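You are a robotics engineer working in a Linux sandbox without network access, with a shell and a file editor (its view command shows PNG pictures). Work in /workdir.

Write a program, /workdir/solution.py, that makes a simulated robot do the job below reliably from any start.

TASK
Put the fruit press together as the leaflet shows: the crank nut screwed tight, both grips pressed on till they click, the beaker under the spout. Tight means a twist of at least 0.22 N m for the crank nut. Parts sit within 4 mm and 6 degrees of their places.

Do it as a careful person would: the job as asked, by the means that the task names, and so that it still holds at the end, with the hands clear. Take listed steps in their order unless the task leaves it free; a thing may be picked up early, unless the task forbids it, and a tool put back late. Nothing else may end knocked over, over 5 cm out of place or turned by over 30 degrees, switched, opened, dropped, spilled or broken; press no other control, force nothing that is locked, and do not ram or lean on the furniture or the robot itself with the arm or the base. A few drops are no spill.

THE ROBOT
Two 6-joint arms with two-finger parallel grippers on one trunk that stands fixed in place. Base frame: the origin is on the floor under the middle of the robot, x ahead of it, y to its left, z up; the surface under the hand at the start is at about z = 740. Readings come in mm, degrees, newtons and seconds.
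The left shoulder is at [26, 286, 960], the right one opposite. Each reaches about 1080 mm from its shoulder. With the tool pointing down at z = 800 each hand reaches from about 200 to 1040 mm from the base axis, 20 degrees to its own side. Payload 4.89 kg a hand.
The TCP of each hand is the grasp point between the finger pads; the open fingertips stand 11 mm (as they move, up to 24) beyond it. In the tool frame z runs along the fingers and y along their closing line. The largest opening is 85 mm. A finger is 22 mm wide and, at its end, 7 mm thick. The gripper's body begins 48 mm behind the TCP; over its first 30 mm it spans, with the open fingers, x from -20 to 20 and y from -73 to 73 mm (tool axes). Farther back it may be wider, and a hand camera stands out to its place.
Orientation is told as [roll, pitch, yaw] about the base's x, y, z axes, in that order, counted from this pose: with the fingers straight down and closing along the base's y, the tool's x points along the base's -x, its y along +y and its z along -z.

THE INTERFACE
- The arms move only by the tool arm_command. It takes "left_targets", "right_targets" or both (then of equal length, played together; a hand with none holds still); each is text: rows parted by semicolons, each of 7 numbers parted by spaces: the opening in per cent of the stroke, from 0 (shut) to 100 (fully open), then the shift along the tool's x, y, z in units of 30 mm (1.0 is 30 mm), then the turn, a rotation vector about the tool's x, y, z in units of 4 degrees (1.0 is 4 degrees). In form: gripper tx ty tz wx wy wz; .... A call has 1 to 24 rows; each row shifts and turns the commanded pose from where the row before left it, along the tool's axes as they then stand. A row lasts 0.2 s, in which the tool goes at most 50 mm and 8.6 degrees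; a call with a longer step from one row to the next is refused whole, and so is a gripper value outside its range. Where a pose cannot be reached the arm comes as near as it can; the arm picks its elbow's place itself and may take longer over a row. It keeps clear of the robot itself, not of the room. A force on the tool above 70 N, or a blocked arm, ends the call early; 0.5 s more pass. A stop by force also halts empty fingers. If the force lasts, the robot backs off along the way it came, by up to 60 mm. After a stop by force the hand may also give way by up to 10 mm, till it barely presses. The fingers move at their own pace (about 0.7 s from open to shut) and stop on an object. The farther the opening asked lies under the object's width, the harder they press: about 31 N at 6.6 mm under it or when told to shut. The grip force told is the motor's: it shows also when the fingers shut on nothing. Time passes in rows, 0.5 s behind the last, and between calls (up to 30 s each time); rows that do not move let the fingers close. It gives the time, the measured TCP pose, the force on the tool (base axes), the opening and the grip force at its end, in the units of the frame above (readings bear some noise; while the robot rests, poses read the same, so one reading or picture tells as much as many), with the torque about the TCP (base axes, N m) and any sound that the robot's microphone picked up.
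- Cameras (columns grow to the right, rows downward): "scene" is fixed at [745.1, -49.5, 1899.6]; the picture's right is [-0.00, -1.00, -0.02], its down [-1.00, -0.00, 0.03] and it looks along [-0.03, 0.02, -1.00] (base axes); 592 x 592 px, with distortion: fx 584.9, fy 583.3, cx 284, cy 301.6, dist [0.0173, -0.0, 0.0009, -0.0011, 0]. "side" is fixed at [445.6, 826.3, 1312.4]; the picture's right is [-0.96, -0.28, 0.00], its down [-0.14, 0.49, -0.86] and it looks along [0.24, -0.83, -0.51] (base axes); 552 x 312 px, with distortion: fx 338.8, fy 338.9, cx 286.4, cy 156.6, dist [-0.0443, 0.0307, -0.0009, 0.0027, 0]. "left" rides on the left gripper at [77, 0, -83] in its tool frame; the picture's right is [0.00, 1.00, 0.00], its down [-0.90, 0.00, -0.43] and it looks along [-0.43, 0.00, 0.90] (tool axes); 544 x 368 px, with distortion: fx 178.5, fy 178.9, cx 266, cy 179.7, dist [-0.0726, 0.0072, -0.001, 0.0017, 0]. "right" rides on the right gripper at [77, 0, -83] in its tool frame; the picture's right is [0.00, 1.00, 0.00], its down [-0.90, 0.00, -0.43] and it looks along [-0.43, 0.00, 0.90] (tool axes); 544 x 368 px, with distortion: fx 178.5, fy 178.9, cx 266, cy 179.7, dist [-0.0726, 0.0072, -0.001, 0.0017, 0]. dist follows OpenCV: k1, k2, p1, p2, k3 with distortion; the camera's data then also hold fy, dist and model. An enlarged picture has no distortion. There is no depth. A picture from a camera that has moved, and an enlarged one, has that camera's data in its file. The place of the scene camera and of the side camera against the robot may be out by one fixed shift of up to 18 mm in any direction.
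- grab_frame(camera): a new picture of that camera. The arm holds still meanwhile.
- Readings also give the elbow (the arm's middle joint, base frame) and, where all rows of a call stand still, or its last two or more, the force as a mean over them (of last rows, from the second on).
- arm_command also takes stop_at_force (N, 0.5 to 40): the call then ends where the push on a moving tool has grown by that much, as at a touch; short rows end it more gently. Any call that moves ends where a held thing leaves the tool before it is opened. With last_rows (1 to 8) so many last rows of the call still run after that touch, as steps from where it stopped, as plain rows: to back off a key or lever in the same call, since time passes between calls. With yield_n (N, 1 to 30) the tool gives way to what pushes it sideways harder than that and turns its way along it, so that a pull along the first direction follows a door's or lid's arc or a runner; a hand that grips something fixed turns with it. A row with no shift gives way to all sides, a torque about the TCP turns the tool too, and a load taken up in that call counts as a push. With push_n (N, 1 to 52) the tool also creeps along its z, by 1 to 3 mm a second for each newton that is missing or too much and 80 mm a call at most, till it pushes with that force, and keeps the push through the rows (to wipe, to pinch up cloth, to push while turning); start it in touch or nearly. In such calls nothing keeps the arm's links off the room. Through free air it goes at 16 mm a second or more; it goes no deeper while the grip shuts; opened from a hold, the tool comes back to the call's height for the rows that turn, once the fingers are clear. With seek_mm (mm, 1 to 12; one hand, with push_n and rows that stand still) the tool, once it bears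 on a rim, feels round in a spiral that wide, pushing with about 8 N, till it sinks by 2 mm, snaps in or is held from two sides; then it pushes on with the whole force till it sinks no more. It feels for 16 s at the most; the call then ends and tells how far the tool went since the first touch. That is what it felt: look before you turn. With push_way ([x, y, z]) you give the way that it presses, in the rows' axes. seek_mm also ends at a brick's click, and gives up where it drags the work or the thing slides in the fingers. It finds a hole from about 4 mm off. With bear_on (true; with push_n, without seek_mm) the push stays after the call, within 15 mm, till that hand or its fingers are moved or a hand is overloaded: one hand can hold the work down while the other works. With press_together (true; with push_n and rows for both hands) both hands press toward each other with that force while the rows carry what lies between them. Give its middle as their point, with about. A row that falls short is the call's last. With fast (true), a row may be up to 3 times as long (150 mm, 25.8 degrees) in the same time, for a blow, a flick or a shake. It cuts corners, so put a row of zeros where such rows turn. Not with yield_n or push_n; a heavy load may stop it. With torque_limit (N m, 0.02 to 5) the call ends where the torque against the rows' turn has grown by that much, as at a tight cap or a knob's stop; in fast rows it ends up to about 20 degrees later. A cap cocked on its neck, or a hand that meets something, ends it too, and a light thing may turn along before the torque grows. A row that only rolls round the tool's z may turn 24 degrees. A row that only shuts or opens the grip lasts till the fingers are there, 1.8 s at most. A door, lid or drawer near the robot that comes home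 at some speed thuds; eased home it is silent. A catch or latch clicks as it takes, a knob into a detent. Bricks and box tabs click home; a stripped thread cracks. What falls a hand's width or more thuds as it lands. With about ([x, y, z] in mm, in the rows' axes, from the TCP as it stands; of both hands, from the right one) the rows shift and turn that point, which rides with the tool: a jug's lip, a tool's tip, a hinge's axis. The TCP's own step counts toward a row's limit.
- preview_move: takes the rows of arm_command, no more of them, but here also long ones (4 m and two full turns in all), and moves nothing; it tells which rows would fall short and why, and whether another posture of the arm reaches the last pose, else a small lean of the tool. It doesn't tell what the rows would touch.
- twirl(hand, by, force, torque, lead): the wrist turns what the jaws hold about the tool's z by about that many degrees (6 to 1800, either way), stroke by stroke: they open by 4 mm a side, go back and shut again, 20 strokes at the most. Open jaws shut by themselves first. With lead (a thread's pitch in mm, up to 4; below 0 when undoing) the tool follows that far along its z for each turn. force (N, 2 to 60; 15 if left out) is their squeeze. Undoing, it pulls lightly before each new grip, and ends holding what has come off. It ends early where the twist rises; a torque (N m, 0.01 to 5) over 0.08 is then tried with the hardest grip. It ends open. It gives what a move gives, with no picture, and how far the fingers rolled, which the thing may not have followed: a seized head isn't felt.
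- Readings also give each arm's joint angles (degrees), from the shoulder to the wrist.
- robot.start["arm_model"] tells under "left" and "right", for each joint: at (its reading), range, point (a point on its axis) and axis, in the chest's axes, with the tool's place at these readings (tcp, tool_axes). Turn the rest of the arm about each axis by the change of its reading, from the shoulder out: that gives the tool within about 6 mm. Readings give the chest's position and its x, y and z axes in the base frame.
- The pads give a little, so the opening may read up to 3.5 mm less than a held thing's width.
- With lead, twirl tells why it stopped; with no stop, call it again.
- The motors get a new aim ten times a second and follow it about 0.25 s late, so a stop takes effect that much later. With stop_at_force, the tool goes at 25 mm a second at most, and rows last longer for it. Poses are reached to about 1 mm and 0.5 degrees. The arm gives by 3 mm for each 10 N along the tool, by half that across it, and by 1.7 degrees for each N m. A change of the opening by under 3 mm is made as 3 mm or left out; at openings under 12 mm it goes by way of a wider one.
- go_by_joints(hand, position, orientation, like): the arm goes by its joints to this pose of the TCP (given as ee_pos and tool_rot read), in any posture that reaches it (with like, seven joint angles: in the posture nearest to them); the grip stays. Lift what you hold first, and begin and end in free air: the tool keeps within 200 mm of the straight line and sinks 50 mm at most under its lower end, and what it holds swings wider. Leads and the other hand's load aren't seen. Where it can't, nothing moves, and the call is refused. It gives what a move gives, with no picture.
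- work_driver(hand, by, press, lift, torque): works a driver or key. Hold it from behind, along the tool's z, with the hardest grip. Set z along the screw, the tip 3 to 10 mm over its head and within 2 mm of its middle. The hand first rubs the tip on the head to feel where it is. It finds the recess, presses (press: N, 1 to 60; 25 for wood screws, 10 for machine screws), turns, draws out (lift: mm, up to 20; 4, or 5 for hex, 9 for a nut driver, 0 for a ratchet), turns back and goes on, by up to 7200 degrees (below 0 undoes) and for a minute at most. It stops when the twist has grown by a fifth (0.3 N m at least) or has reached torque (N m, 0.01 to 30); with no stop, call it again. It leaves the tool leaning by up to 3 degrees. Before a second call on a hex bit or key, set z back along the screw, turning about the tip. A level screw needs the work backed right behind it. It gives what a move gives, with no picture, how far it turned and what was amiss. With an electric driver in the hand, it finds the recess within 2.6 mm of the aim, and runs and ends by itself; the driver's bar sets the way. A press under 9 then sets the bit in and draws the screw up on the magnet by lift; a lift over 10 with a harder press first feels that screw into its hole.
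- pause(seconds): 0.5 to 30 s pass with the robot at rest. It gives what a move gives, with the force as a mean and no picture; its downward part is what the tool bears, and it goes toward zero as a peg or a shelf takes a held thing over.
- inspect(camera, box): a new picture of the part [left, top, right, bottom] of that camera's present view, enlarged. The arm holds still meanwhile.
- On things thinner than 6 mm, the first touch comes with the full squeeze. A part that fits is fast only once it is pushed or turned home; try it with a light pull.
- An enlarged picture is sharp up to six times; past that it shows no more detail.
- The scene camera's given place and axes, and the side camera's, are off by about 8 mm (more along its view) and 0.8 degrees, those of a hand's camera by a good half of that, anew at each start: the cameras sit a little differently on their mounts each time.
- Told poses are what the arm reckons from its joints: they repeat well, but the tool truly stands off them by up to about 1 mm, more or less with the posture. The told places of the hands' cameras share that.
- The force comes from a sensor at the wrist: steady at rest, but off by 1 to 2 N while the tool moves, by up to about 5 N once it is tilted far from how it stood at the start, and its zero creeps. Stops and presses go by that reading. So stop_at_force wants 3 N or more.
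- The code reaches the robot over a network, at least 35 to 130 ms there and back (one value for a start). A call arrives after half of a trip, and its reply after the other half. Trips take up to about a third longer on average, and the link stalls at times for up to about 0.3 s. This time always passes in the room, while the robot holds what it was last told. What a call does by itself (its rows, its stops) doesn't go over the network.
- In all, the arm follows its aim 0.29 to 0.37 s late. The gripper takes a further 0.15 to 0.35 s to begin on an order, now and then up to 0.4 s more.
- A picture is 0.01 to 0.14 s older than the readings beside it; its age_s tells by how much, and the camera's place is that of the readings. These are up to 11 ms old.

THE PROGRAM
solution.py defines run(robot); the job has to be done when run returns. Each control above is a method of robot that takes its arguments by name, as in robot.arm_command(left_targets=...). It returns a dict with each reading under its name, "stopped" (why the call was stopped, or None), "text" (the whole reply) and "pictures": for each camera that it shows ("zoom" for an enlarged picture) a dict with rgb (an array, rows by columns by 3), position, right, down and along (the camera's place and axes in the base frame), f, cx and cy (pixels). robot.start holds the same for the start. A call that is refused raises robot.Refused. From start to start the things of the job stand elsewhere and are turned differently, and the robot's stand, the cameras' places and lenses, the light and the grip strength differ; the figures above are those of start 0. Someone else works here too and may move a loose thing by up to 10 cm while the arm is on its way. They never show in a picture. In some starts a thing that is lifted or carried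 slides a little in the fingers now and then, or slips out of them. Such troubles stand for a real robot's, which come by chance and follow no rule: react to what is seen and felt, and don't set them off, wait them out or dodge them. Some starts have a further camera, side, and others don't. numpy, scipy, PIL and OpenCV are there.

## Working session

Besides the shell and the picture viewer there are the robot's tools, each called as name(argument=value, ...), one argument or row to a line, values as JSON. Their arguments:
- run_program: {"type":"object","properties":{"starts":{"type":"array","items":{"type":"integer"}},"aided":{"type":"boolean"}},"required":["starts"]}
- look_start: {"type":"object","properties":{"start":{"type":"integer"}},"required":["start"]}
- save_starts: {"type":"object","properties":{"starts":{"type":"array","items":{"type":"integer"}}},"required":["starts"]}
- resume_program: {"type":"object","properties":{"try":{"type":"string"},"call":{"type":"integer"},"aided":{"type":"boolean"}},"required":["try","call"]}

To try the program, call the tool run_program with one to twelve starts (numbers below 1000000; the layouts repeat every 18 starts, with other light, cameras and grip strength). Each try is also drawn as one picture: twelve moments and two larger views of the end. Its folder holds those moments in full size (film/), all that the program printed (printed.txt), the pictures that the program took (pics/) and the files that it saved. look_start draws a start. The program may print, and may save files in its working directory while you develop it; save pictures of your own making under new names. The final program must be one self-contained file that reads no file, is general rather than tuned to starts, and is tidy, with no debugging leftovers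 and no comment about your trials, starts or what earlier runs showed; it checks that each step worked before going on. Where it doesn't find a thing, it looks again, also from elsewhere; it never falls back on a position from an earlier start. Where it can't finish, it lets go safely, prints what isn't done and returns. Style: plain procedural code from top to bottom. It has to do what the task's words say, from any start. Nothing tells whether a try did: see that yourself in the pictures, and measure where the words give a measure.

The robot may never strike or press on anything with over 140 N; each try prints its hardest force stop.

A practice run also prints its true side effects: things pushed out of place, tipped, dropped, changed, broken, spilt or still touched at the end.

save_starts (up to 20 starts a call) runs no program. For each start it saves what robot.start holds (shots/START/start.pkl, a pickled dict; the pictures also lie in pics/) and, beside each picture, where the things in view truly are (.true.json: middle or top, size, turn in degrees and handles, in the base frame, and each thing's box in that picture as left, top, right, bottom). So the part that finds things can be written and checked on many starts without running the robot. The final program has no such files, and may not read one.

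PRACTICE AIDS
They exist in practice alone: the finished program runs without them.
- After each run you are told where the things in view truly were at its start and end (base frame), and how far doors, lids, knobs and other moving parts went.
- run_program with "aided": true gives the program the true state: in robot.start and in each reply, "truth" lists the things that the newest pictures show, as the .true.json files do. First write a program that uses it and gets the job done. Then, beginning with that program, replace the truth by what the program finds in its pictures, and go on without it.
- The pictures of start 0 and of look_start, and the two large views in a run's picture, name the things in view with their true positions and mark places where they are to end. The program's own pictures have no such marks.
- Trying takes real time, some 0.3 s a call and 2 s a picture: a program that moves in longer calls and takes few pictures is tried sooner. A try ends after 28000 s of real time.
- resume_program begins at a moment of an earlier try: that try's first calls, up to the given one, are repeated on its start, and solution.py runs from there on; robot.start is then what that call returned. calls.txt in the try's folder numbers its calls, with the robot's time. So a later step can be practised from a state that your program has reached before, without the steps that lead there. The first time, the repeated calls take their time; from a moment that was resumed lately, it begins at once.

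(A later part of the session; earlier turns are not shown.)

run_program(
  starts=[81,82,83,84,85,86,87,88,90],
  aided=true,
)

```text
start 81: the program ran to its end; ended at 1645 s after 803 calls; force stops 0; side effects: none; picture: runs/028_start81/film.png
truly, at the start (base frame, mm): drain disc middle [495.0, -170.0, 762.0], turned -90.0 degrees; pressing plate middle [583.0, -329.0, 764.0], turned -94.0 degrees; packing block middle [375.0, -160.0, 770.0], turned -90.0 degrees; packing block middle [356.0, -264.0, 770.0], turned -52.0 degrees; thrust washer middle [375.0, -340.0, 757.0], turned -90.0 degrees; oak stave middle [212.0, 433.0, 751.0], turned 180.0 degrees; oak stave middle [348.0, 345.0, 806.0], turned -76.0 degrees; oak stave middle [350.0, 158.0, 769.0], turned 165.0 degrees; oak stave middle [245.0, 122.0, 765.0], turned -71.0 degrees; oak stave middle [387.0, -107.0, 757.0], turned 88.0 degrees; oak stave middle [519.0, 537.0, 745.0], turned -23.0 degrees; oak stave middle [326.0, 358.0, 807.0], turned -90.0 degrees; oak stave middle [227.0, 269.0, 764.0], turned 100.0 degrees; oak stave middle [399.0, 143.0, 797.0], turned 38.0 degrees; oak stave middle [260.0, 77.0, 757.0], turned 168.0 degrees; iron hoop middle [475.0, 360.0, 761.0], turned -90.0 degrees
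truly, at the end (base frame, mm): drain disc middle [451.0, 30.0, 828.0], turned -107.0 degrees; pressing plate middle [450.0, 29.0, 851.0], turned -51.0 degrees; packing block middle [450.0, 29.0, 882.0], turned -12.0 degrees; packing block middle [450.0, 30.0, 918.0], turned 23.0 degrees; thrust washer middle [450.0, 30.0, 941.0], turned -23.0 degrees; oak stave middle [385.0, 30.0, 873.0], turned -90.0 degrees; oak stave middle [515.0, 29.0, 873.0], turned -90.0 degrees; oak stave middle [397.0, -8.0, 873.0], turned 126.0 degrees; oak stave middle [503.0, 67.0, 873.0], turned 126.0 degrees; oak stave middle [430.0, -32.0, 873.0], turned 162.0 degrees; oak stave middle [397.0, 68.0, 873.0], turned -126.0 degrees; oak stave middle [502.0, -8.0, 873.0], turned -126.0 degrees; oak stave middle [469.0, -32.0, 873.0], turned -162.0 degrees; oak stave middle [430.0, 92.0, 873.0], turned -162.0 degrees; oak stave middle [470.0, 91.0, 873.0], turned 162.0 degrees; iron hoop middle [450.0, 31.0, 921.0], turned -147.0 degrees

start 82: the program ran to its end; ended at 1650 s after 874 calls; force stops 0; side effects: none; picture: runs/028_start82/film.png
truly, at the start (base frame, mm): drain disc middle [645.0, -153.0, 762.0], turned 117.0 degrees; pressing plate middle [638.0, -297.0, 765.0], turned -2.0 degrees; packing block middle [458.0, -87.0, 770.0], turned -106.0 degrees; packing block middle [475.0, -200.0, 770.0], turned -90.0 degrees; thrust washer middle [475.0, -290.0, 757.0], turned -90.0 degrees; oak stave middle [389.0, 520.0, 752.0], turned 90.0 degrees; oak stave middle [361.0, 147.0, 757.0], turned -49.0 degrees; oak stave middle [331.0, 252.0, 765.0], turned 57.0 degrees; oak stave middle [536.0, 202.0, 757.0], turned -89.0 degrees; oak stave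 middle [356.0, -63.0, 757.0], turned -120.0 degrees; oak stave middle [464.0, 450.0, 807.0], turned -121.0 degrees; oak stave middle [429.0, 246.0, 772.0], turned -103.0 degrees; oak stave middle [511.0, 263.0, 807.0], turned 45.0 degrees; oak stave middle [565.0, 279.0, 757.0], turned -32.0 degrees; oak stave middle [489.0, 297.0, 757.0], turned 141.0 degrees; iron hoop middle [575.0, 410.0, 761.0], turned -90.0 degrees
truly, at the end (base frame, mm): drain disc middle [551.0, 80.0, 828.0], turned 97.0 degrees; pressing plate middle [550.0, 79.0, 851.0], turned 69.0 degrees; packing block middle [550.0, 80.0, 918.0], turned -53.0 degrees; packing block middle [549.0, 80.0, 882.0], turned -107.0 degrees; thrust washer middle [550.0, 80.0, 941.0], turned -21.0 degrees; oak stave middle [485.0, 79.0, 873.0], turned -90.0 degrees; oak stave middle [498.0, 41.0, 873.0], turned -54.0 degrees; oak stave middle [570.0, 18.0, 873.0], turned -162.0 degrees; oak stave middle [497.0, 119.0, 873.0], turned -125.0 degrees; oak stave middle [602.0, 118.0, 873.0], turned -53.0 degrees; oak stave middle [615.0, 80.0, 873.0], turned 90.0 degrees; oak stave middle [571.0, 142.0, 873.0], turned 163.0 degrees; oak stave middle [603.0, 42.0, 873.0], turned 54.0 degrees; oak stave middle [530.0, 142.0, 873.0], turned -162.0 degrees; oak stave middle [530.0, 19.0, 873.0], turned -18.0 degrees; iron hoop middle [550.0, 80.0, 921.0], turned -102.0 degrees

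start 83: the program ran to its end; ended at 1565 s after 810 calls; force stops 0; side effects: none; picture: runs/028_start83/film.png
truly, at the start (base frame, mm): drain disc middle [571.0, -123.0, 762.0], turned 98.0 degrees; pressing plate middle [580.0, -297.0, 765.0], turned -70.0 degrees; packing block middle [403.0, -117.0, 770.0], turned 161.0 degrees; packing block middle [438.0, -238.0, 770.0], turned 113.0 degrees; thrust washer middle [317.0, -311.0, 757.0], turned 142.0 degrees; oak stave middle [351.0, 486.0, 757.0], turned 179.0 degrees; oak stave middle [365.0, 381.0, 768.0], turned -90.0 degrees; oak stave middle [308.0, 346.0, 807.0], turned -90.0 degrees; oak stave middle [356.0, 265.0, 771.0], turned -165.0 degrees; oak stave middle [283.0, 158.0, 757.0], turned 65.0 degrees; oak stave middle [367.0, 428.0, 773.0], turned -90.0 degrees; oak stave middle [322.0, 312.0, 773.0], turned -29.0 degrees; oak stave middle [349.0, 214.0, 757.0], turned -160.0 degrees; oak stave middle [461.0, 253.0, 757.0], turned -57.0 degrees; oak stave middle [407.0, -48.0, 757.0], turned 107.0 degrees; iron hoop middle [525.0, 410.0, 761.0], turned -90.0 degrees
truly, at the end (base frame, mm): drain disc middle [501.0, 81.0, 828.0], turned 73.0 degrees; pressing plate middle [500.0, 81.0, 851.0], turned 9.0 degrees; packing block middle [501.0, 80.0, 918.0], turned -133.0 degrees; packing block middle [500.0, 81.0, 882.0], turned 175.0 degrees; thrust washer middle [500.0, 80.0, 941.0], turned -107.0 degrees; oak stave middle [480.0, 18.0, 873.0], turned 162.0 degrees; oak stave middle [520.0, 19.0, 873.0], turned 18.0 degrees; oak stave middle [565.0, 80.0, 873.0], turned 90.0 degrees; oak stave middle [521.0, 142.0, 873.0], turned -18.0 degrees; oak stave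 middle [447.0, 42.0, 873.0], turned 126.0 degrees; oak stave middle [552.0, 118.0, 873.0], turned -54.0 degrees; oak stave middle [552.0, 43.0, 873.0], turned -126.0 degrees; oak stave middle [435.0, 81.0, 873.0], turned 90.0 degrees; oak stave middle [448.0, 119.0, 873.0], turned -126.0 degrees; oak stave middle [480.0, 142.0, 873.0], turned 18.0 degrees; iron hoop middle [500.0, 80.0, 921.0], turned 168.0 degrees

start 84: the program ran to its end; ended at 1598 s after 785 calls; force stops 0; side effects: none; picture: runs/028_start84/film.png
truly, at the start (base frame, mm): drain disc middle [595.0, -170.0, 762.0], turned -90.0 degrees; pressing plate middle [654.0, -329.0, 765.0], turned -10.0 degrees; packing block middle [497.0, -195.0, 770.0], turned 17.0 degrees; packing block middle [529.0, -276.0, 770.0], turned -179.0 degrees; thrust washer middle [517.0, -390.0, 757.0], turned 66.0 degrees; oak stave middle [397.0, 368.0, 757.0], turned -5.0 degrees; oak stave middle [509.0, 228.0, 757.0], turned -78.0 degrees; oak stave middle [540.0, 197.0, 807.0], turned 73.0 degrees; oak stave middle [574.0, 222.0, 774.0], turned 162.0 degrees; oak stave middle [373.0, -144.0, 757.0], turned -72.0 degrees; oak stave middle [408.0, 451.0, 807.0], turned 68.0 degrees; oak stave middle [454.0, 116.0, 761.0], turned 171.0 degrees; oak stave middle [570.0, 149.0, 757.0], turned 88.0 degrees; oak stave middle [394.0, 283.0, 807.0], turned 22.0 degrees; oak stave middle [350.0, -73.0, 757.0], turned 8.0 degrees; iron hoop middle [575.0, 360.0, 761.0], turned -90.0 degrees
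truly, at the end (base frame, mm): drain disc middle [549.0, 31.0, 828.0], turned -27.0 degrees; pressing plate middle [549.0, 30.0, 851.0], turned 62.0 degrees; packing block middle [550.0, 31.0, 918.0], turned 100.0 degrees; packing block middle [550.0, 30.0, 882.0], turned -124.0 degrees; thrust washer middle [550.0, 30.0, 941.0], turned 146.0 degrees; oak stave middle [484.0, 29.0, 873.0], turned 90.0 degrees; oak stave middle [571.0, 91.0, 873.0], turned 162.0 degrees; oak stave middle [615.0, 29.0, 873.0], turned -90.0 degrees; oak stave middle [530.0, -31.0, 873.0], turned -17.0 degrees; oak stave middle [498.0, -9.0, 873.0], turned 126.0 degrees; oak stave middle [602.0, -9.0, 873.0], turned 54.0 degrees; oak stave middle [530.0, 91.0, 873.0], turned -162.0 degrees; oak stave middle [497.0, 68.0, 873.0], turned -126.0 degrees; oak stave middle [603.0, 68.0, 873.0], turned -54.0 degrees; oak stave middle [569.0, -31.0, 873.0], turned -162.0 degrees; iron hoop middle [549.0, 30.0, 921.0], turned -90.0 degrees

start 85: the program ran to its end; ended at 1547 s after 792 calls; force stops 0; side effects: none; picture: runs/028_start85/film.png
truly, at the start (base frame, mm): drain disc middle [814.0, -116.0, 762.0], turned -121.0 degrees; pressing plate middle [745.0, -270.0, 765.0], turned -90.0 degrees; packing block middle [596.0, -68.0, 770.0], turned 7.0 degrees; packing block middle [596.0, -213.0, 770.0], turned -52.0 degrees; thrust washer middle [625.0, -290.0, 757.0], turned -90.0 degrees; oak stave middle [549.0, 463.0, 757.0], turned 175.0 degrees; oak stave middle [550.0, 384.0, 807.0], turned -150.0 degrees; oak stave middle [534.0, 183.0, 764.0], turned 166.0 degrees; oak stave middle [504.0, 284.0, 807.0], turned -90.0 degrees; oak stave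 middle [749.0, 276.0, 757.0], turned 122.0 degrees; oak stave middle [477.0, 348.0, 757.0], turned 174.0 degrees; oak stave middle [770.0, 219.0, 757.0], turned 122.0 degrees; oak stave middle [530.0, 290.0, 804.0], turned -93.0 degrees; oak stave middle [509.0, 110.0, 757.0], turned 163.0 degrees; oak stave middle [484.0, -44.0, 757.0], turned 129.0 degrees; iron hoop middle [707.0, 405.0, 761.0], turned 88.0 degrees
truly, at the end (base frame, mm): drain disc middle [700.0, 81.0, 828.0], turned -157.0 degrees; pressing plate middle [700.0, 80.0, 851.0], turned -19.0 degrees; packing block middle [701.0, 80.0, 882.0], turned -34.0 degrees; packing block middle [700.0, 80.0, 918.0], turned 10.0 degrees; thrust washer middle [701.0, 80.0, 941.0], turned -17.0 degrees; oak stave middle [647.0, 119.0, 873.0], turned -126.0 degrees; oak stave middle [753.0, 117.0, 873.0], turned 126.0 degrees; oak stave middle [720.0, 18.0, 873.0], turned 18.0 degrees; oak stave middle [753.0, 41.0, 873.0], turned -126.0 degrees; oak stave middle [720.0, 141.0, 873.0], turned -18.0 degrees; oak stave middle [634.0, 81.0, 873.0], turned 90.0 degrees; oak stave middle [679.0, 18.0, 873.0], turned 162.0 degrees; oak stave middle [765.0, 80.0, 873.0], turned -90.0 degrees; oak stave middle [647.0, 42.0, 873.0], turned 126.0 degrees; oak stave middle [681.0, 141.0, 873.0], turned 18.0 degrees; iron hoop middle [700.0, 80.0, 921.0], turned 17.0 degrees

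start 86: the program ran to its end; ended at 1924 s after 938 calls; force stops 0; side effects: none; picture: runs/028_start86/film.png
truly, at the start (base frame, mm): drain disc middle [543.0, -189.0, 762.0], turned 27.0 degrees; pressing plate middle [479.0, -340.0, 765.0], turned 100.0 degrees; packing block middle [340.0, -179.0, 770.0], turned 68.0 degrees; packing block middle [343.0, -250.0, 770.0], turned -89.0 degrees; thrust washer middle [329.0, -331.0, 757.0], turned 179.0 degrees; oak stave middle [369.0, 369.0, 757.0], turned -16.0 degrees; oak stave middle [413.0, 174.0, 757.0], turned 123.0 degrees; oak stave middle [231.0, -25.0, 757.0], turned 140.0 degrees; oak stave middle [232.0, 77.0, 757.0], turned 58.0 degrees; oak stave middle [410.0, -94.0, 757.0], turned -106.0 degrees; oak stave middle [292.0, 435.0, 757.0], turned -7.0 degrees; oak stave middle [286.0, 314.0, 807.0], turned 55.0 degrees; oak stave middle [551.0, 223.0, 757.0], turned 7.0 degrees; oak stave middle [236.0, 119.0, 757.0], turned -117.0 degrees; oak stave middle [439.0, 236.0, 757.0], turned 109.0 degrees; iron hoop middle [475.0, 360.0, 761.0], turned -90.0 degrees
truly, at the end (base frame, mm): drain disc middle [450.0, 30.0, 828.0], turned -7.0 degrees; pressing plate middle [450.0, 31.0, 851.0], turned -173.0 degrees; packing block middle [450.0, 30.0, 882.0], turned 123.0 degrees; packing block middle [450.0, 31.0, 918.0], turned -3.0 degrees; thrust washer middle [451.0, 30.0, 941.0], turned -135.0 degrees; oak stave middle [385.0, 31.0, 873.0], turned 90.0 degrees; oak stave middle [470.0, -31.0, 873.0], turned -162.0 degrees; oak stave middle [503.0, -8.0, 873.0], turned -126.0 degrees; oak stave middle [398.0, -8.0, 873.0], turned -54.0 degrees; oak stave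 middle [430.0, 92.0, 873.0], turned 18.0 degrees; oak stave middle [430.0, -32.0, 873.0], turned 162.0 degrees; oak stave middle [515.0, 30.0, 873.0], turned -90.0 degrees; oak stave middle [470.0, 91.0, 873.0], turned -18.0 degrees; oak stave middle [398.0, 68.0, 873.0], turned -126.0 degrees; oak stave middle [502.0, 69.0, 873.0], turned -54.0 degrees; iron hoop middle [450.0, 30.0, 921.0], turned -72.0 degrees

start 87: the program ran to its end; ended at 1529 s after 787 calls; force stops 0; side effects: none; picture: runs/028_start87/film.png
truly, at the start (base frame, mm): drain disc middle [495.0, -120.0, 762.0], turned -90.0 degrees; pressing plate middle [544.0, -273.0, 765.0], turned 30.0 degrees; packing block middle [379.0, -65.0, 770.0], turned -114.0 degrees; packing block middle [354.0, -179.0, 770.0], turned 159.0 degrees; thrust washer middle [325.0, -325.0, 757.0], turned 82.0 degrees; oak stave middle [280.0, 405.0, 770.0], turned -23.0 degrees; oak stave middle [317.0, 306.0, 772.0], turned 37.0 degrees; oak stave middle [367.0, 376.0, 807.0], turned -160.0 degrees; oak stave middle [237.0, 172.0, 757.0], turned 78.0 degrees; oak stave middle [439.0, 244.0, 757.0], turned -121.0 degrees; oak stave middle [238.0, 520.0, 755.0], turned -31.0 degrees; oak stave middle [332.0, 408.0, 807.0], turned -90.0 degrees; oak stave middle [459.0, 300.0, 757.0], turned 74.0 degrees; oak stave middle [369.0, 251.0, 757.0], turned 12.0 degrees; oak stave middle [316.0, 245.0, 807.0], turned 53.0 degrees; iron hoop middle [475.0, 410.0, 761.0], turned -90.0 degrees
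truly, at the end (base frame, mm): drain disc middle [450.0, 80.0, 828.0], turned -113.0 degrees; pressing plate middle [450.0, 80.0, 851.0], turned 109.0 degrees; packing block middle [450.0, 79.0, 918.0], turned -55.0 degrees; packing block middle [449.0, 80.0, 882.0], turned -146.0 degrees; thrust washer middle [450.0, 80.0, 941.0], turned -1.0 degrees; oak stave middle [470.0, 18.0, 873.0], turned -162.0 degrees; oak stave middle [471.0, 142.0, 873.0], turned 162.0 degrees; oak stave middle [516.0, 80.0, 873.0], turned 90.0 degrees; oak stave middle [431.0, 141.0, 873.0], turned 18.0 degrees; oak stave middle [398.0, 118.0, 873.0], turned -126.0 degrees; oak stave middle [398.0, 41.0, 873.0], turned -54.0 degrees; oak stave middle [502.0, 118.0, 873.0], turned 126.0 degrees; oak stave middle [430.0, 18.0, 873.0], turned 162.0 degrees; oak stave middle [385.0, 80.0, 873.0], turned -90.0 degrees; oak stave middle [502.0, 41.0, 873.0], turned 54.0 degrees; iron hoop middle [450.0, 79.0, 921.0], turned -88.0 degrees

start 88: the program ran to its end; ended at 1551 s after 763 calls; force stops 0; side effects: none; picture: runs/028_start88/film.png
truly, at the start (base frame, mm): drain disc middle [521.0, -84.0, 762.0], turned 94.0 degrees; pressing plate middle [569.0, -286.0, 765.0], turned -170.0 degrees; packing block middle [395.0, -130.0, 770.0], turned 51.0 degrees; packing block middle [412.0, -213.0, 770.0], turned 127.0 degrees; thrust washer middle [432.0, -340.0, 757.0], turned 19.0 degrees; oak stave middle [409.0, 452.0, 807.0], turned 10.0 degrees; oak stave middle [328.0, 310.0, 807.0], turned 172.0 degrees; oak stave middle [409.0, 407.0, 807.0], turned 60.0 degrees; oak stave middle [478.0, 236.0, 807.0], turned 57.0 degrees; oak stave middle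 [291.0, 132.0, 757.0], turned 168.0 degrees; oak stave middle [312.0, 521.0, 752.0], turned -89.0 degrees; oak stave middle [550.0, 198.0, 757.0], turned -99.0 degrees; oak stave middle [470.0, 298.0, 757.0], turned -119.0 degrees; oak stave middle [574.0, 278.0, 765.0], turned -169.0 degrees; oak stave middle [428.0, 212.0, 757.0], turned -40.0 degrees; iron hoop middle [525.0, 410.0, 761.0], turned -90.0 degrees
truly, at the end (base frame, mm): drain disc middle [501.0, 80.0, 828.0], turned 76.0 degrees; pressing plate middle [500.0, 80.0, 851.0], turned -100.0 degrees; packing block middle [500.0, 80.0, 918.0], turned 113.0 degrees; packing block middle [500.0, 79.0, 882.0], turned -160.0 degrees; thrust washer middle [500.0, 79.0, 941.0], turned 56.0 degrees; oak stave middle [520.0, 19.0, 873.0], turned 18.0 degrees; oak stave middle [552.0, 41.0, 873.0], turned -126.0 degrees; oak stave middle [565.0, 79.0, 873.0], turned -90.0 degrees; oak stave middle [552.0, 118.0, 873.0], turned -54.0 degrees; oak stave middle [521.0, 141.0, 873.0], turned 162.0 degrees; oak stave middle [435.0, 79.0, 873.0], turned 90.0 degrees; oak stave middle [448.0, 118.0, 873.0], turned 54.0 degrees; oak stave middle [480.0, 18.0, 873.0], turned 163.0 degrees; oak stave middle [447.0, 42.0, 873.0], turned -54.0 degrees; oak stave middle [479.0, 141.0, 873.0], turned 18.0 degrees; iron hoop middle [500.0, 80.0, 921.0], turned -88.0 degrees

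start 90: the program ran to its end; ended at 1729 s after 863 calls; force stops 0; side effects: none; picture: runs/028_start90/film.png
truly, at the start (base frame, mm): drain disc middle [845.0, -220.0, 762.0], turned -90.0 degrees; pressing plate middle [845.0, -370.0, 765.0], turned -90.0 degrees; packing block middle [695.0, -167.0, 770.0], turned -46.0 degrees; packing block middle [725.0, -300.0, 770.0], turned -90.0 degrees; thrust washer middle [635.0, -356.0, 757.0], turned -130.0 degrees; oak stave middle [633.0, 356.0, 807.0], turned -125.0 degrees; oak stave middle [664.0, 37.0, 763.0], turned 162.0 degrees; oak stave middle [648.0, 247.0, 757.0], turned -8.0 degrees; oak stave middle [735.0, 133.0, 757.0], turned 169.0 degrees; oak stave middle [793.0, 99.0, 767.0], turned 173.0 degrees; oak stave middle [710.0, 376.0, 757.0], turned 4.0 degrees; oak stave middle [682.0, 308.0, 807.0], turned -90.0 degrees; oak stave middle [632.0, 308.0, 807.0], turned -111.0 degrees; oak stave middle [891.0, 125.0, 757.0], turned -178.0 degrees; oak stave middle [870.0, 106.0, 766.0], turned -174.0 degrees; iron hoop middle [796.0, 266.0, 761.0], turned -83.0 degrees
truly, at the end (base frame, mm): drain disc middle [800.0, -20.0, 828.0], turned -35.0 degrees; pressing plate middle [800.0, -20.0, 851.0], turned -21.0 degrees; packing block middle [800.0, -19.0, 882.0], turned 2.0 degrees; packing block middle [800.0, -20.0, 918.0], turned -27.0 degrees; thrust washer middle [799.0, -21.0, 941.0], turned -54.0 degrees; oak stave middle [853.0, 18.0, 873.0], turned 125.0 degrees; oak stave middle [819.0, 40.0, 873.0], turned -18.0 degrees; oak stave middle [734.0, -21.0, 873.0], turned -90.0 degrees; oak stave middle [819.0, -82.0, 873.0], turned -162.0 degrees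; oak stave middle [781.0, 40.0, 873.0], turned -162.0 degrees; oak stave middle [747.0, -58.0, 873.0], turned -54.0 degrees; oak stave middle [852.0, -58.0, 873.0], turned -126.0 degrees; oak stave middle [865.0, -20.0, 873.0], turned -90.0 degrees; oak stave middle [748.0, 18.0, 873.0], turned 54.0 degrees; oak stave middle [780.0, -82.0, 873.0], turned 162.0 degrees; iron hoop middle [799.0, -21.0, 922.0], turned -112.0 degrees
```

```bash
cd /workdir; for f in runs/028_start*/log.txt; do echo "== $f"; grep -E "SETBACK|CRASH|END|shove|follow|make room|not there|bore|put down" $f | cut -c1-150; grep -E "sight (crank|grip|beaker)" $f | tail -5| cut -c1-100 | tr '\n' ';'; echo; grep -c "heard: snap" $f; grep "torque asked" $f | cut -c1-170 | tail -1; done
```

```text
== runs/028_start81/log.txt
1042#538   not there [229.7 466.6 869.1] [ 16.9 -21.1 -91.8   0.1   0.2  -0.1] [-58.7 -31.3 150.7  98.6  93.1 -60.1] [-58.4 -36.9 137.8  79.8  93.1 -5
1045#540   not there [232.5 441.8 873.4] [ 21.8  23.5 -90.8  11.6  -1.2   2.8] [-44.2 -36.7 152.5 101.9  96.9 -44. ] [-58.4 -36.9 137.8  79.8  93.1 -5
1050#546 shove left [217.  361.6 767.3] [ -0.2 117.8   0. ] [-0.6 -0.  -0.8] -90 3
1068#550 SETBACK the stave cannot be grasped
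1644#803 END cpu 202
1511#720   sight grip [74. 74.] [ 0.5  0.2  0.4  0.2  0.2 -0.3];1511#724   sight grip [72. 72.] [ 0.4  0.2  0.5  0.1  0.1 -0.3];1561#757   sight grip [61. 72.] [ 0.5  0.2  1.9 -0.1  0.2 -0.1];1574#767   sight grip [60. 60.] [0.4 0.3 0.4 2.5 2.4 2. ];1631#799   sight beaker [62. 60.] [ 1.1 -0.9  0.3 -0.1 -1.7  0.8];
2
1449#681   twirl [ -0.7   0.5 235.7] the twist at the wrist rose to the torque asked for 46.9 54.2
== runs/028_start82/log.txt
1040#559 SETBACK a part slipped out of the fingers
1596#829   bore {} 4.8 [-1.8 -0.  -4.4 -0.1 -0.3  0.1]
1596#829 SETBACK the beaker does not find its place
1614#844   bore {} 3.9 [-1.  -0.3 -3.8 -0.  -0.   0.1]
1614#844 SETBACK the beaker does not find its place
1636#865   bore {} 1.6 [ 0.2  0.1 -1.8 -0.   0.2  0.1]
1650#874 END cpu 217
1473#738   sight grip [58. 71.] [-1.1  0.4  2.9 -0.3 -0.1 -0.5];1485#748   sight grip [50. 49.] [-1.1  0.2  2.4 -2.2 -1.8 -2.5];1530#787   sight grip [58. 74.] [-0.6 -1.1  2.2  0.1 -0.3  1.3];1542#797   sight grip [59. 59.] [-0.1 -1.1  0.2  0.3 -0.8 -1. ];1639#871   sight beaker [50. 50.] [-0.5  1.   0.2  0.3  0.8 -1.8];
2
1422#700   twirl [  0.5   0.2 233.6] the twist at the wrist rose to the torque asked for 48.1 52.9
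== runs/028_start83/log.txt
1565#810 END cpu 203
1415#714   sight grip [60. 74.] [-0.8 -0.3  2.8  0.2 -0.3 -0.1];1427#724   sight grip [62. 65.] [-0.2  0.1  1.6 -1.7 -2.6 -0.2];1477#758   sight grip [61. 73.] [-0.7  1.3  2.8  0.1 -0.1  0.4];1489#768   sight grip [58. 58.] [-0.5  0.6  2.  -3.3  0.1  0.4];1553#807   sight beaker [63. 63.] [-0.7  1.3  0.4  1.2  0.1  0.1];
2
1369#677   twirl [  0.4  -0.8 235.8] the twist at the wrist rose to the torque asked for 47.5 -4.7
== runs/028_start84/log.txt
978#510 shove left [390.6 303.2 779.1] [ 3.1 68.4  0. ] [ 0.  0. -1.] -90 3
992#514 SETBACK the stave cannot be grasped
1090#569 SETBACK the hoop has moved
1598#785 END cpu 207
1474#701   sight grip [57. 72.] [ 0.2 -0.1  1.8  0.3 -0.2  0.2];1485#710   sight grip [58. 58.] [ 0.1  0.   0.9 -2.  -2.   0.3];1530#744   sight grip [63. 68.] [-0.4 -0.1  2.2  0.2 -0.5  0.9];1540#753   sight grip [52. 52.] [-0.3 -0.7  0.9  0.4 -0.4  0.7];1587#783   sight beaker [57. 57.] [-0.2 -0.7  0.3 -0.4 -0.4  0.7];
2
1427#664   twirl [ -0.2  -0.9 234.6] the twist at the wrist rose to the torque asked for 46.8 25.3
== runs/028_start85/log.txt
1547#792 END cpu 184
1411#696   sight grip [61. 74.] [ 0.5 -0.1  2.2 -0.2 -0.5 -0.2];1423#706   sight grip [61. 61.] [ 0.3  0.   0.6 -0.3 -0.4  0.8];1464#739   sight grip [59. 62.] [0.3 0.7 1.3 0.2 0.1 0.2];1477#749   sight grip [60. 60.] [ 0.  -0.3  1.7 -1.1  0.2 -0.4];1536#788   sight beaker [59. 57.] [-1.3 -0.4  0.2  0.1  1.6  2.5];
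2
1365#657   twirl [  0.   -0.3 233.7] the twist at the wrist rose to the torque asked for 46.8 62.0
== runs/028_start86/log.txt
181#102 SETBACK the disc does not find its place
686#364 SETBACK a part slipped out of the fingers
1124#577 SETBACK a part slipped out of the fingers
1148#590 SETBACK a part slipped out of the fingers
1596#753   not there [ 406.7   82.  1018.6] [58.1 10.6  7.1 -2.6 -5.6  6.1] [ 64.8  28.8 103.5 139.4 164.9 -97.4] [ 61.9  21.6 100.3 128.  159.1 -91.2
1596#753 SETBACK the right arm did not arrive (None)
1599#756   not there [ 406.7   82.  1018.6] [58.1 10.6  7.1 -2.6 -5.7  6.2] [ 64.8  28.8 103.5 139.4 164.9 -97.4] [ 61.9  21.5 100.3 128.  159.1 -91.2
1599#756 SETBACK the right arm did not arrive (None)
1602#759   not there [ 406.7   82.  1018.6] [58.1 10.6  7.1 -2.6 -5.7  6.2] [ 64.8  28.8 103.5 139.4 164.9 -97.4] [ 61.9  21.5 100.3 128.  159.1 -91.2
1602#759 SETBACK the right arm did not arrive (None)
1603#760 put down right grip [420.4 189.4 751.5]
1706#817 put down right grip [ 441.  -330.6  751.5]
1717#821 SETBACK the grip has to be grasped anew
1846#894 SETBACK a part slipped out of the fingers
1908#929   bore {} 0.9 [-0.3 -0.7 -0.9  0.3  0.2  0.4]
1924#938 END cpu 273
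1680#805   sight grip [53. 53.] [-1.3  1.   0.8 -2.1 -1.2 -0.2];1773#861   sight grip [45. 53.] [-0.3 -0.5  2.5 -0.1  0.4  2. ];1791#871   sight grip [23. 23.] [ 1.2 -0.9  4.7  0.6  1.   0.1];1812#880   sight grip [56. 56.] [ 0.2  0.4  1.   1.4 -2.4  2.6];1911#935   sight beaker [60. 60.] [ 0.6 -0.5  0.2  0.2  0.  -0.6];
2
1558#734   twirl [ -0.9   0.7 236.7] the twist at the wrist rose to the torque asked for 46.4 -36.4
== runs/028_start87/log.txt
1498#764   bore {} 4.5 [-1.3  0.2 -4.3  0.1 -0.   0.3]
1498#764 SETBACK the beaker does not find its place
1529#787 END cpu 201
1391#686   sight grip [75. 75.] [0.2 0.2 1.4 0.2 0.3 0.5];1391#690   sight grip [76. 76.] [ 0.2  0.2  1.5  0.2  0.2 -0.2];1435#723   sight grip [61. 74.] [-0.7  0.6  2.3  0.6  0.4  0.5];1447#733   sight grip [62. 62.] [-1.2  0.5  2.  -0.4 -0.2 -0. ];1517#784   sight beaker [60. 60.] [-1.1 -0.6  0.3 -0.5  0.7  0.3];
2
1344#649   twirl [  0.6   0.3 234.7] the twist at the wrist rose to the torque asked for 49.1 47.3
== runs/028_start88/log.txt
1518#740   bore {} 3.1 [-0.8 -0.2 -3.  -0.  -0.1  0.1]
1518#740 SETBACK the beaker does not find its place
1551#763 END cpu 195
1409#669   sight grip [59. 74.] [0.3 0.3 2.1 0.  0.1 0.1];1420#678   sight grip [66. 66.] [-0.4  0.8  1.4  0.4  0.5  0.3];1466#711   sight grip [68. 68.] [-0.3 -0.7  1.2 -0.7  0.6  1.7];1466#715   sight grip [69. 69.] [-0.4 -0.9  1.2 -0.6  0.6  1.1];1538#760   sight beaker [57. 54.] [-1.8  1.   0.6  0.8  0.5  1.6];
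2
1352#631   twirl [  0.5   0.1 235. ] the twist at the wrist rose to the torque asked for 48.0 -14.1
== runs/028_start90/log.txt
1044#545 shove left [649.9 312.7 778.7] [  -6.9 -169.     0. ] [ 0.  0. -1.] 90 3
1063#549 SETBACK the stave cannot be grasped
1510#711 SETBACK a part slipped out of the fingers
1697#840   bore {} 3.9 [-1.2  0.1 -3.8 -0.2 -0.   0.2]
1697#840 SETBACK the beaker does not find its place
1728#863 END cpu 213
1567#754   sight grip [65. 73.] [0.2 0.5 2.  0.3 0.3 0.2];1577#763   sight grip [61. 61.] [0.4 0.2 0.6 0.3 0.5 1. ];1638#805   sight grip [68. 75.] [-0.2 -0.5  1.6 -0.5 -0.6 -0.2];1651#815   sight grip [58. 59.] [-0.1 -0.   1.6 -0.5 -0.2 -0.5];1717#860   sight beaker [59. 59.] [-0.6 -0.1  0.9  0.   0.1  3.1];
2
1477#692   twirl [  0.6  -0.1 235.2] the twist at the wrist rose to the torque asked for 49.3 -33.2
```

```bash
cd /workdir && ls && wc -l src/*.py && ls runs | tail -20
```

```text
dev
pics
runs
shots
solution.py
src
start0
tmp
   116 src/10_math.py
   106 src/20_arm.py
   180 src/30_motion.py
    95 src/40_camera.py
    80 src/45_calibrate.py
    74 src/50_edges.py
   161 src/55_fit.py
    73 src/60_shapes.py
   274 src/65_search.py
   293 src/70_grasps.py
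   194 src/75_track.py
   301 src/80_hands.py
   255 src/85_job.py
  2202 total
023_start113
023_start114
023_start115
023_start116
023_start125
024_start111
024_start112
024_start115
025_start115
026_start115
027_start115
028_start81
028_start82
028_start83
028_start84
028_start85
028_start86
028_start87
028_start88
028_start90
```

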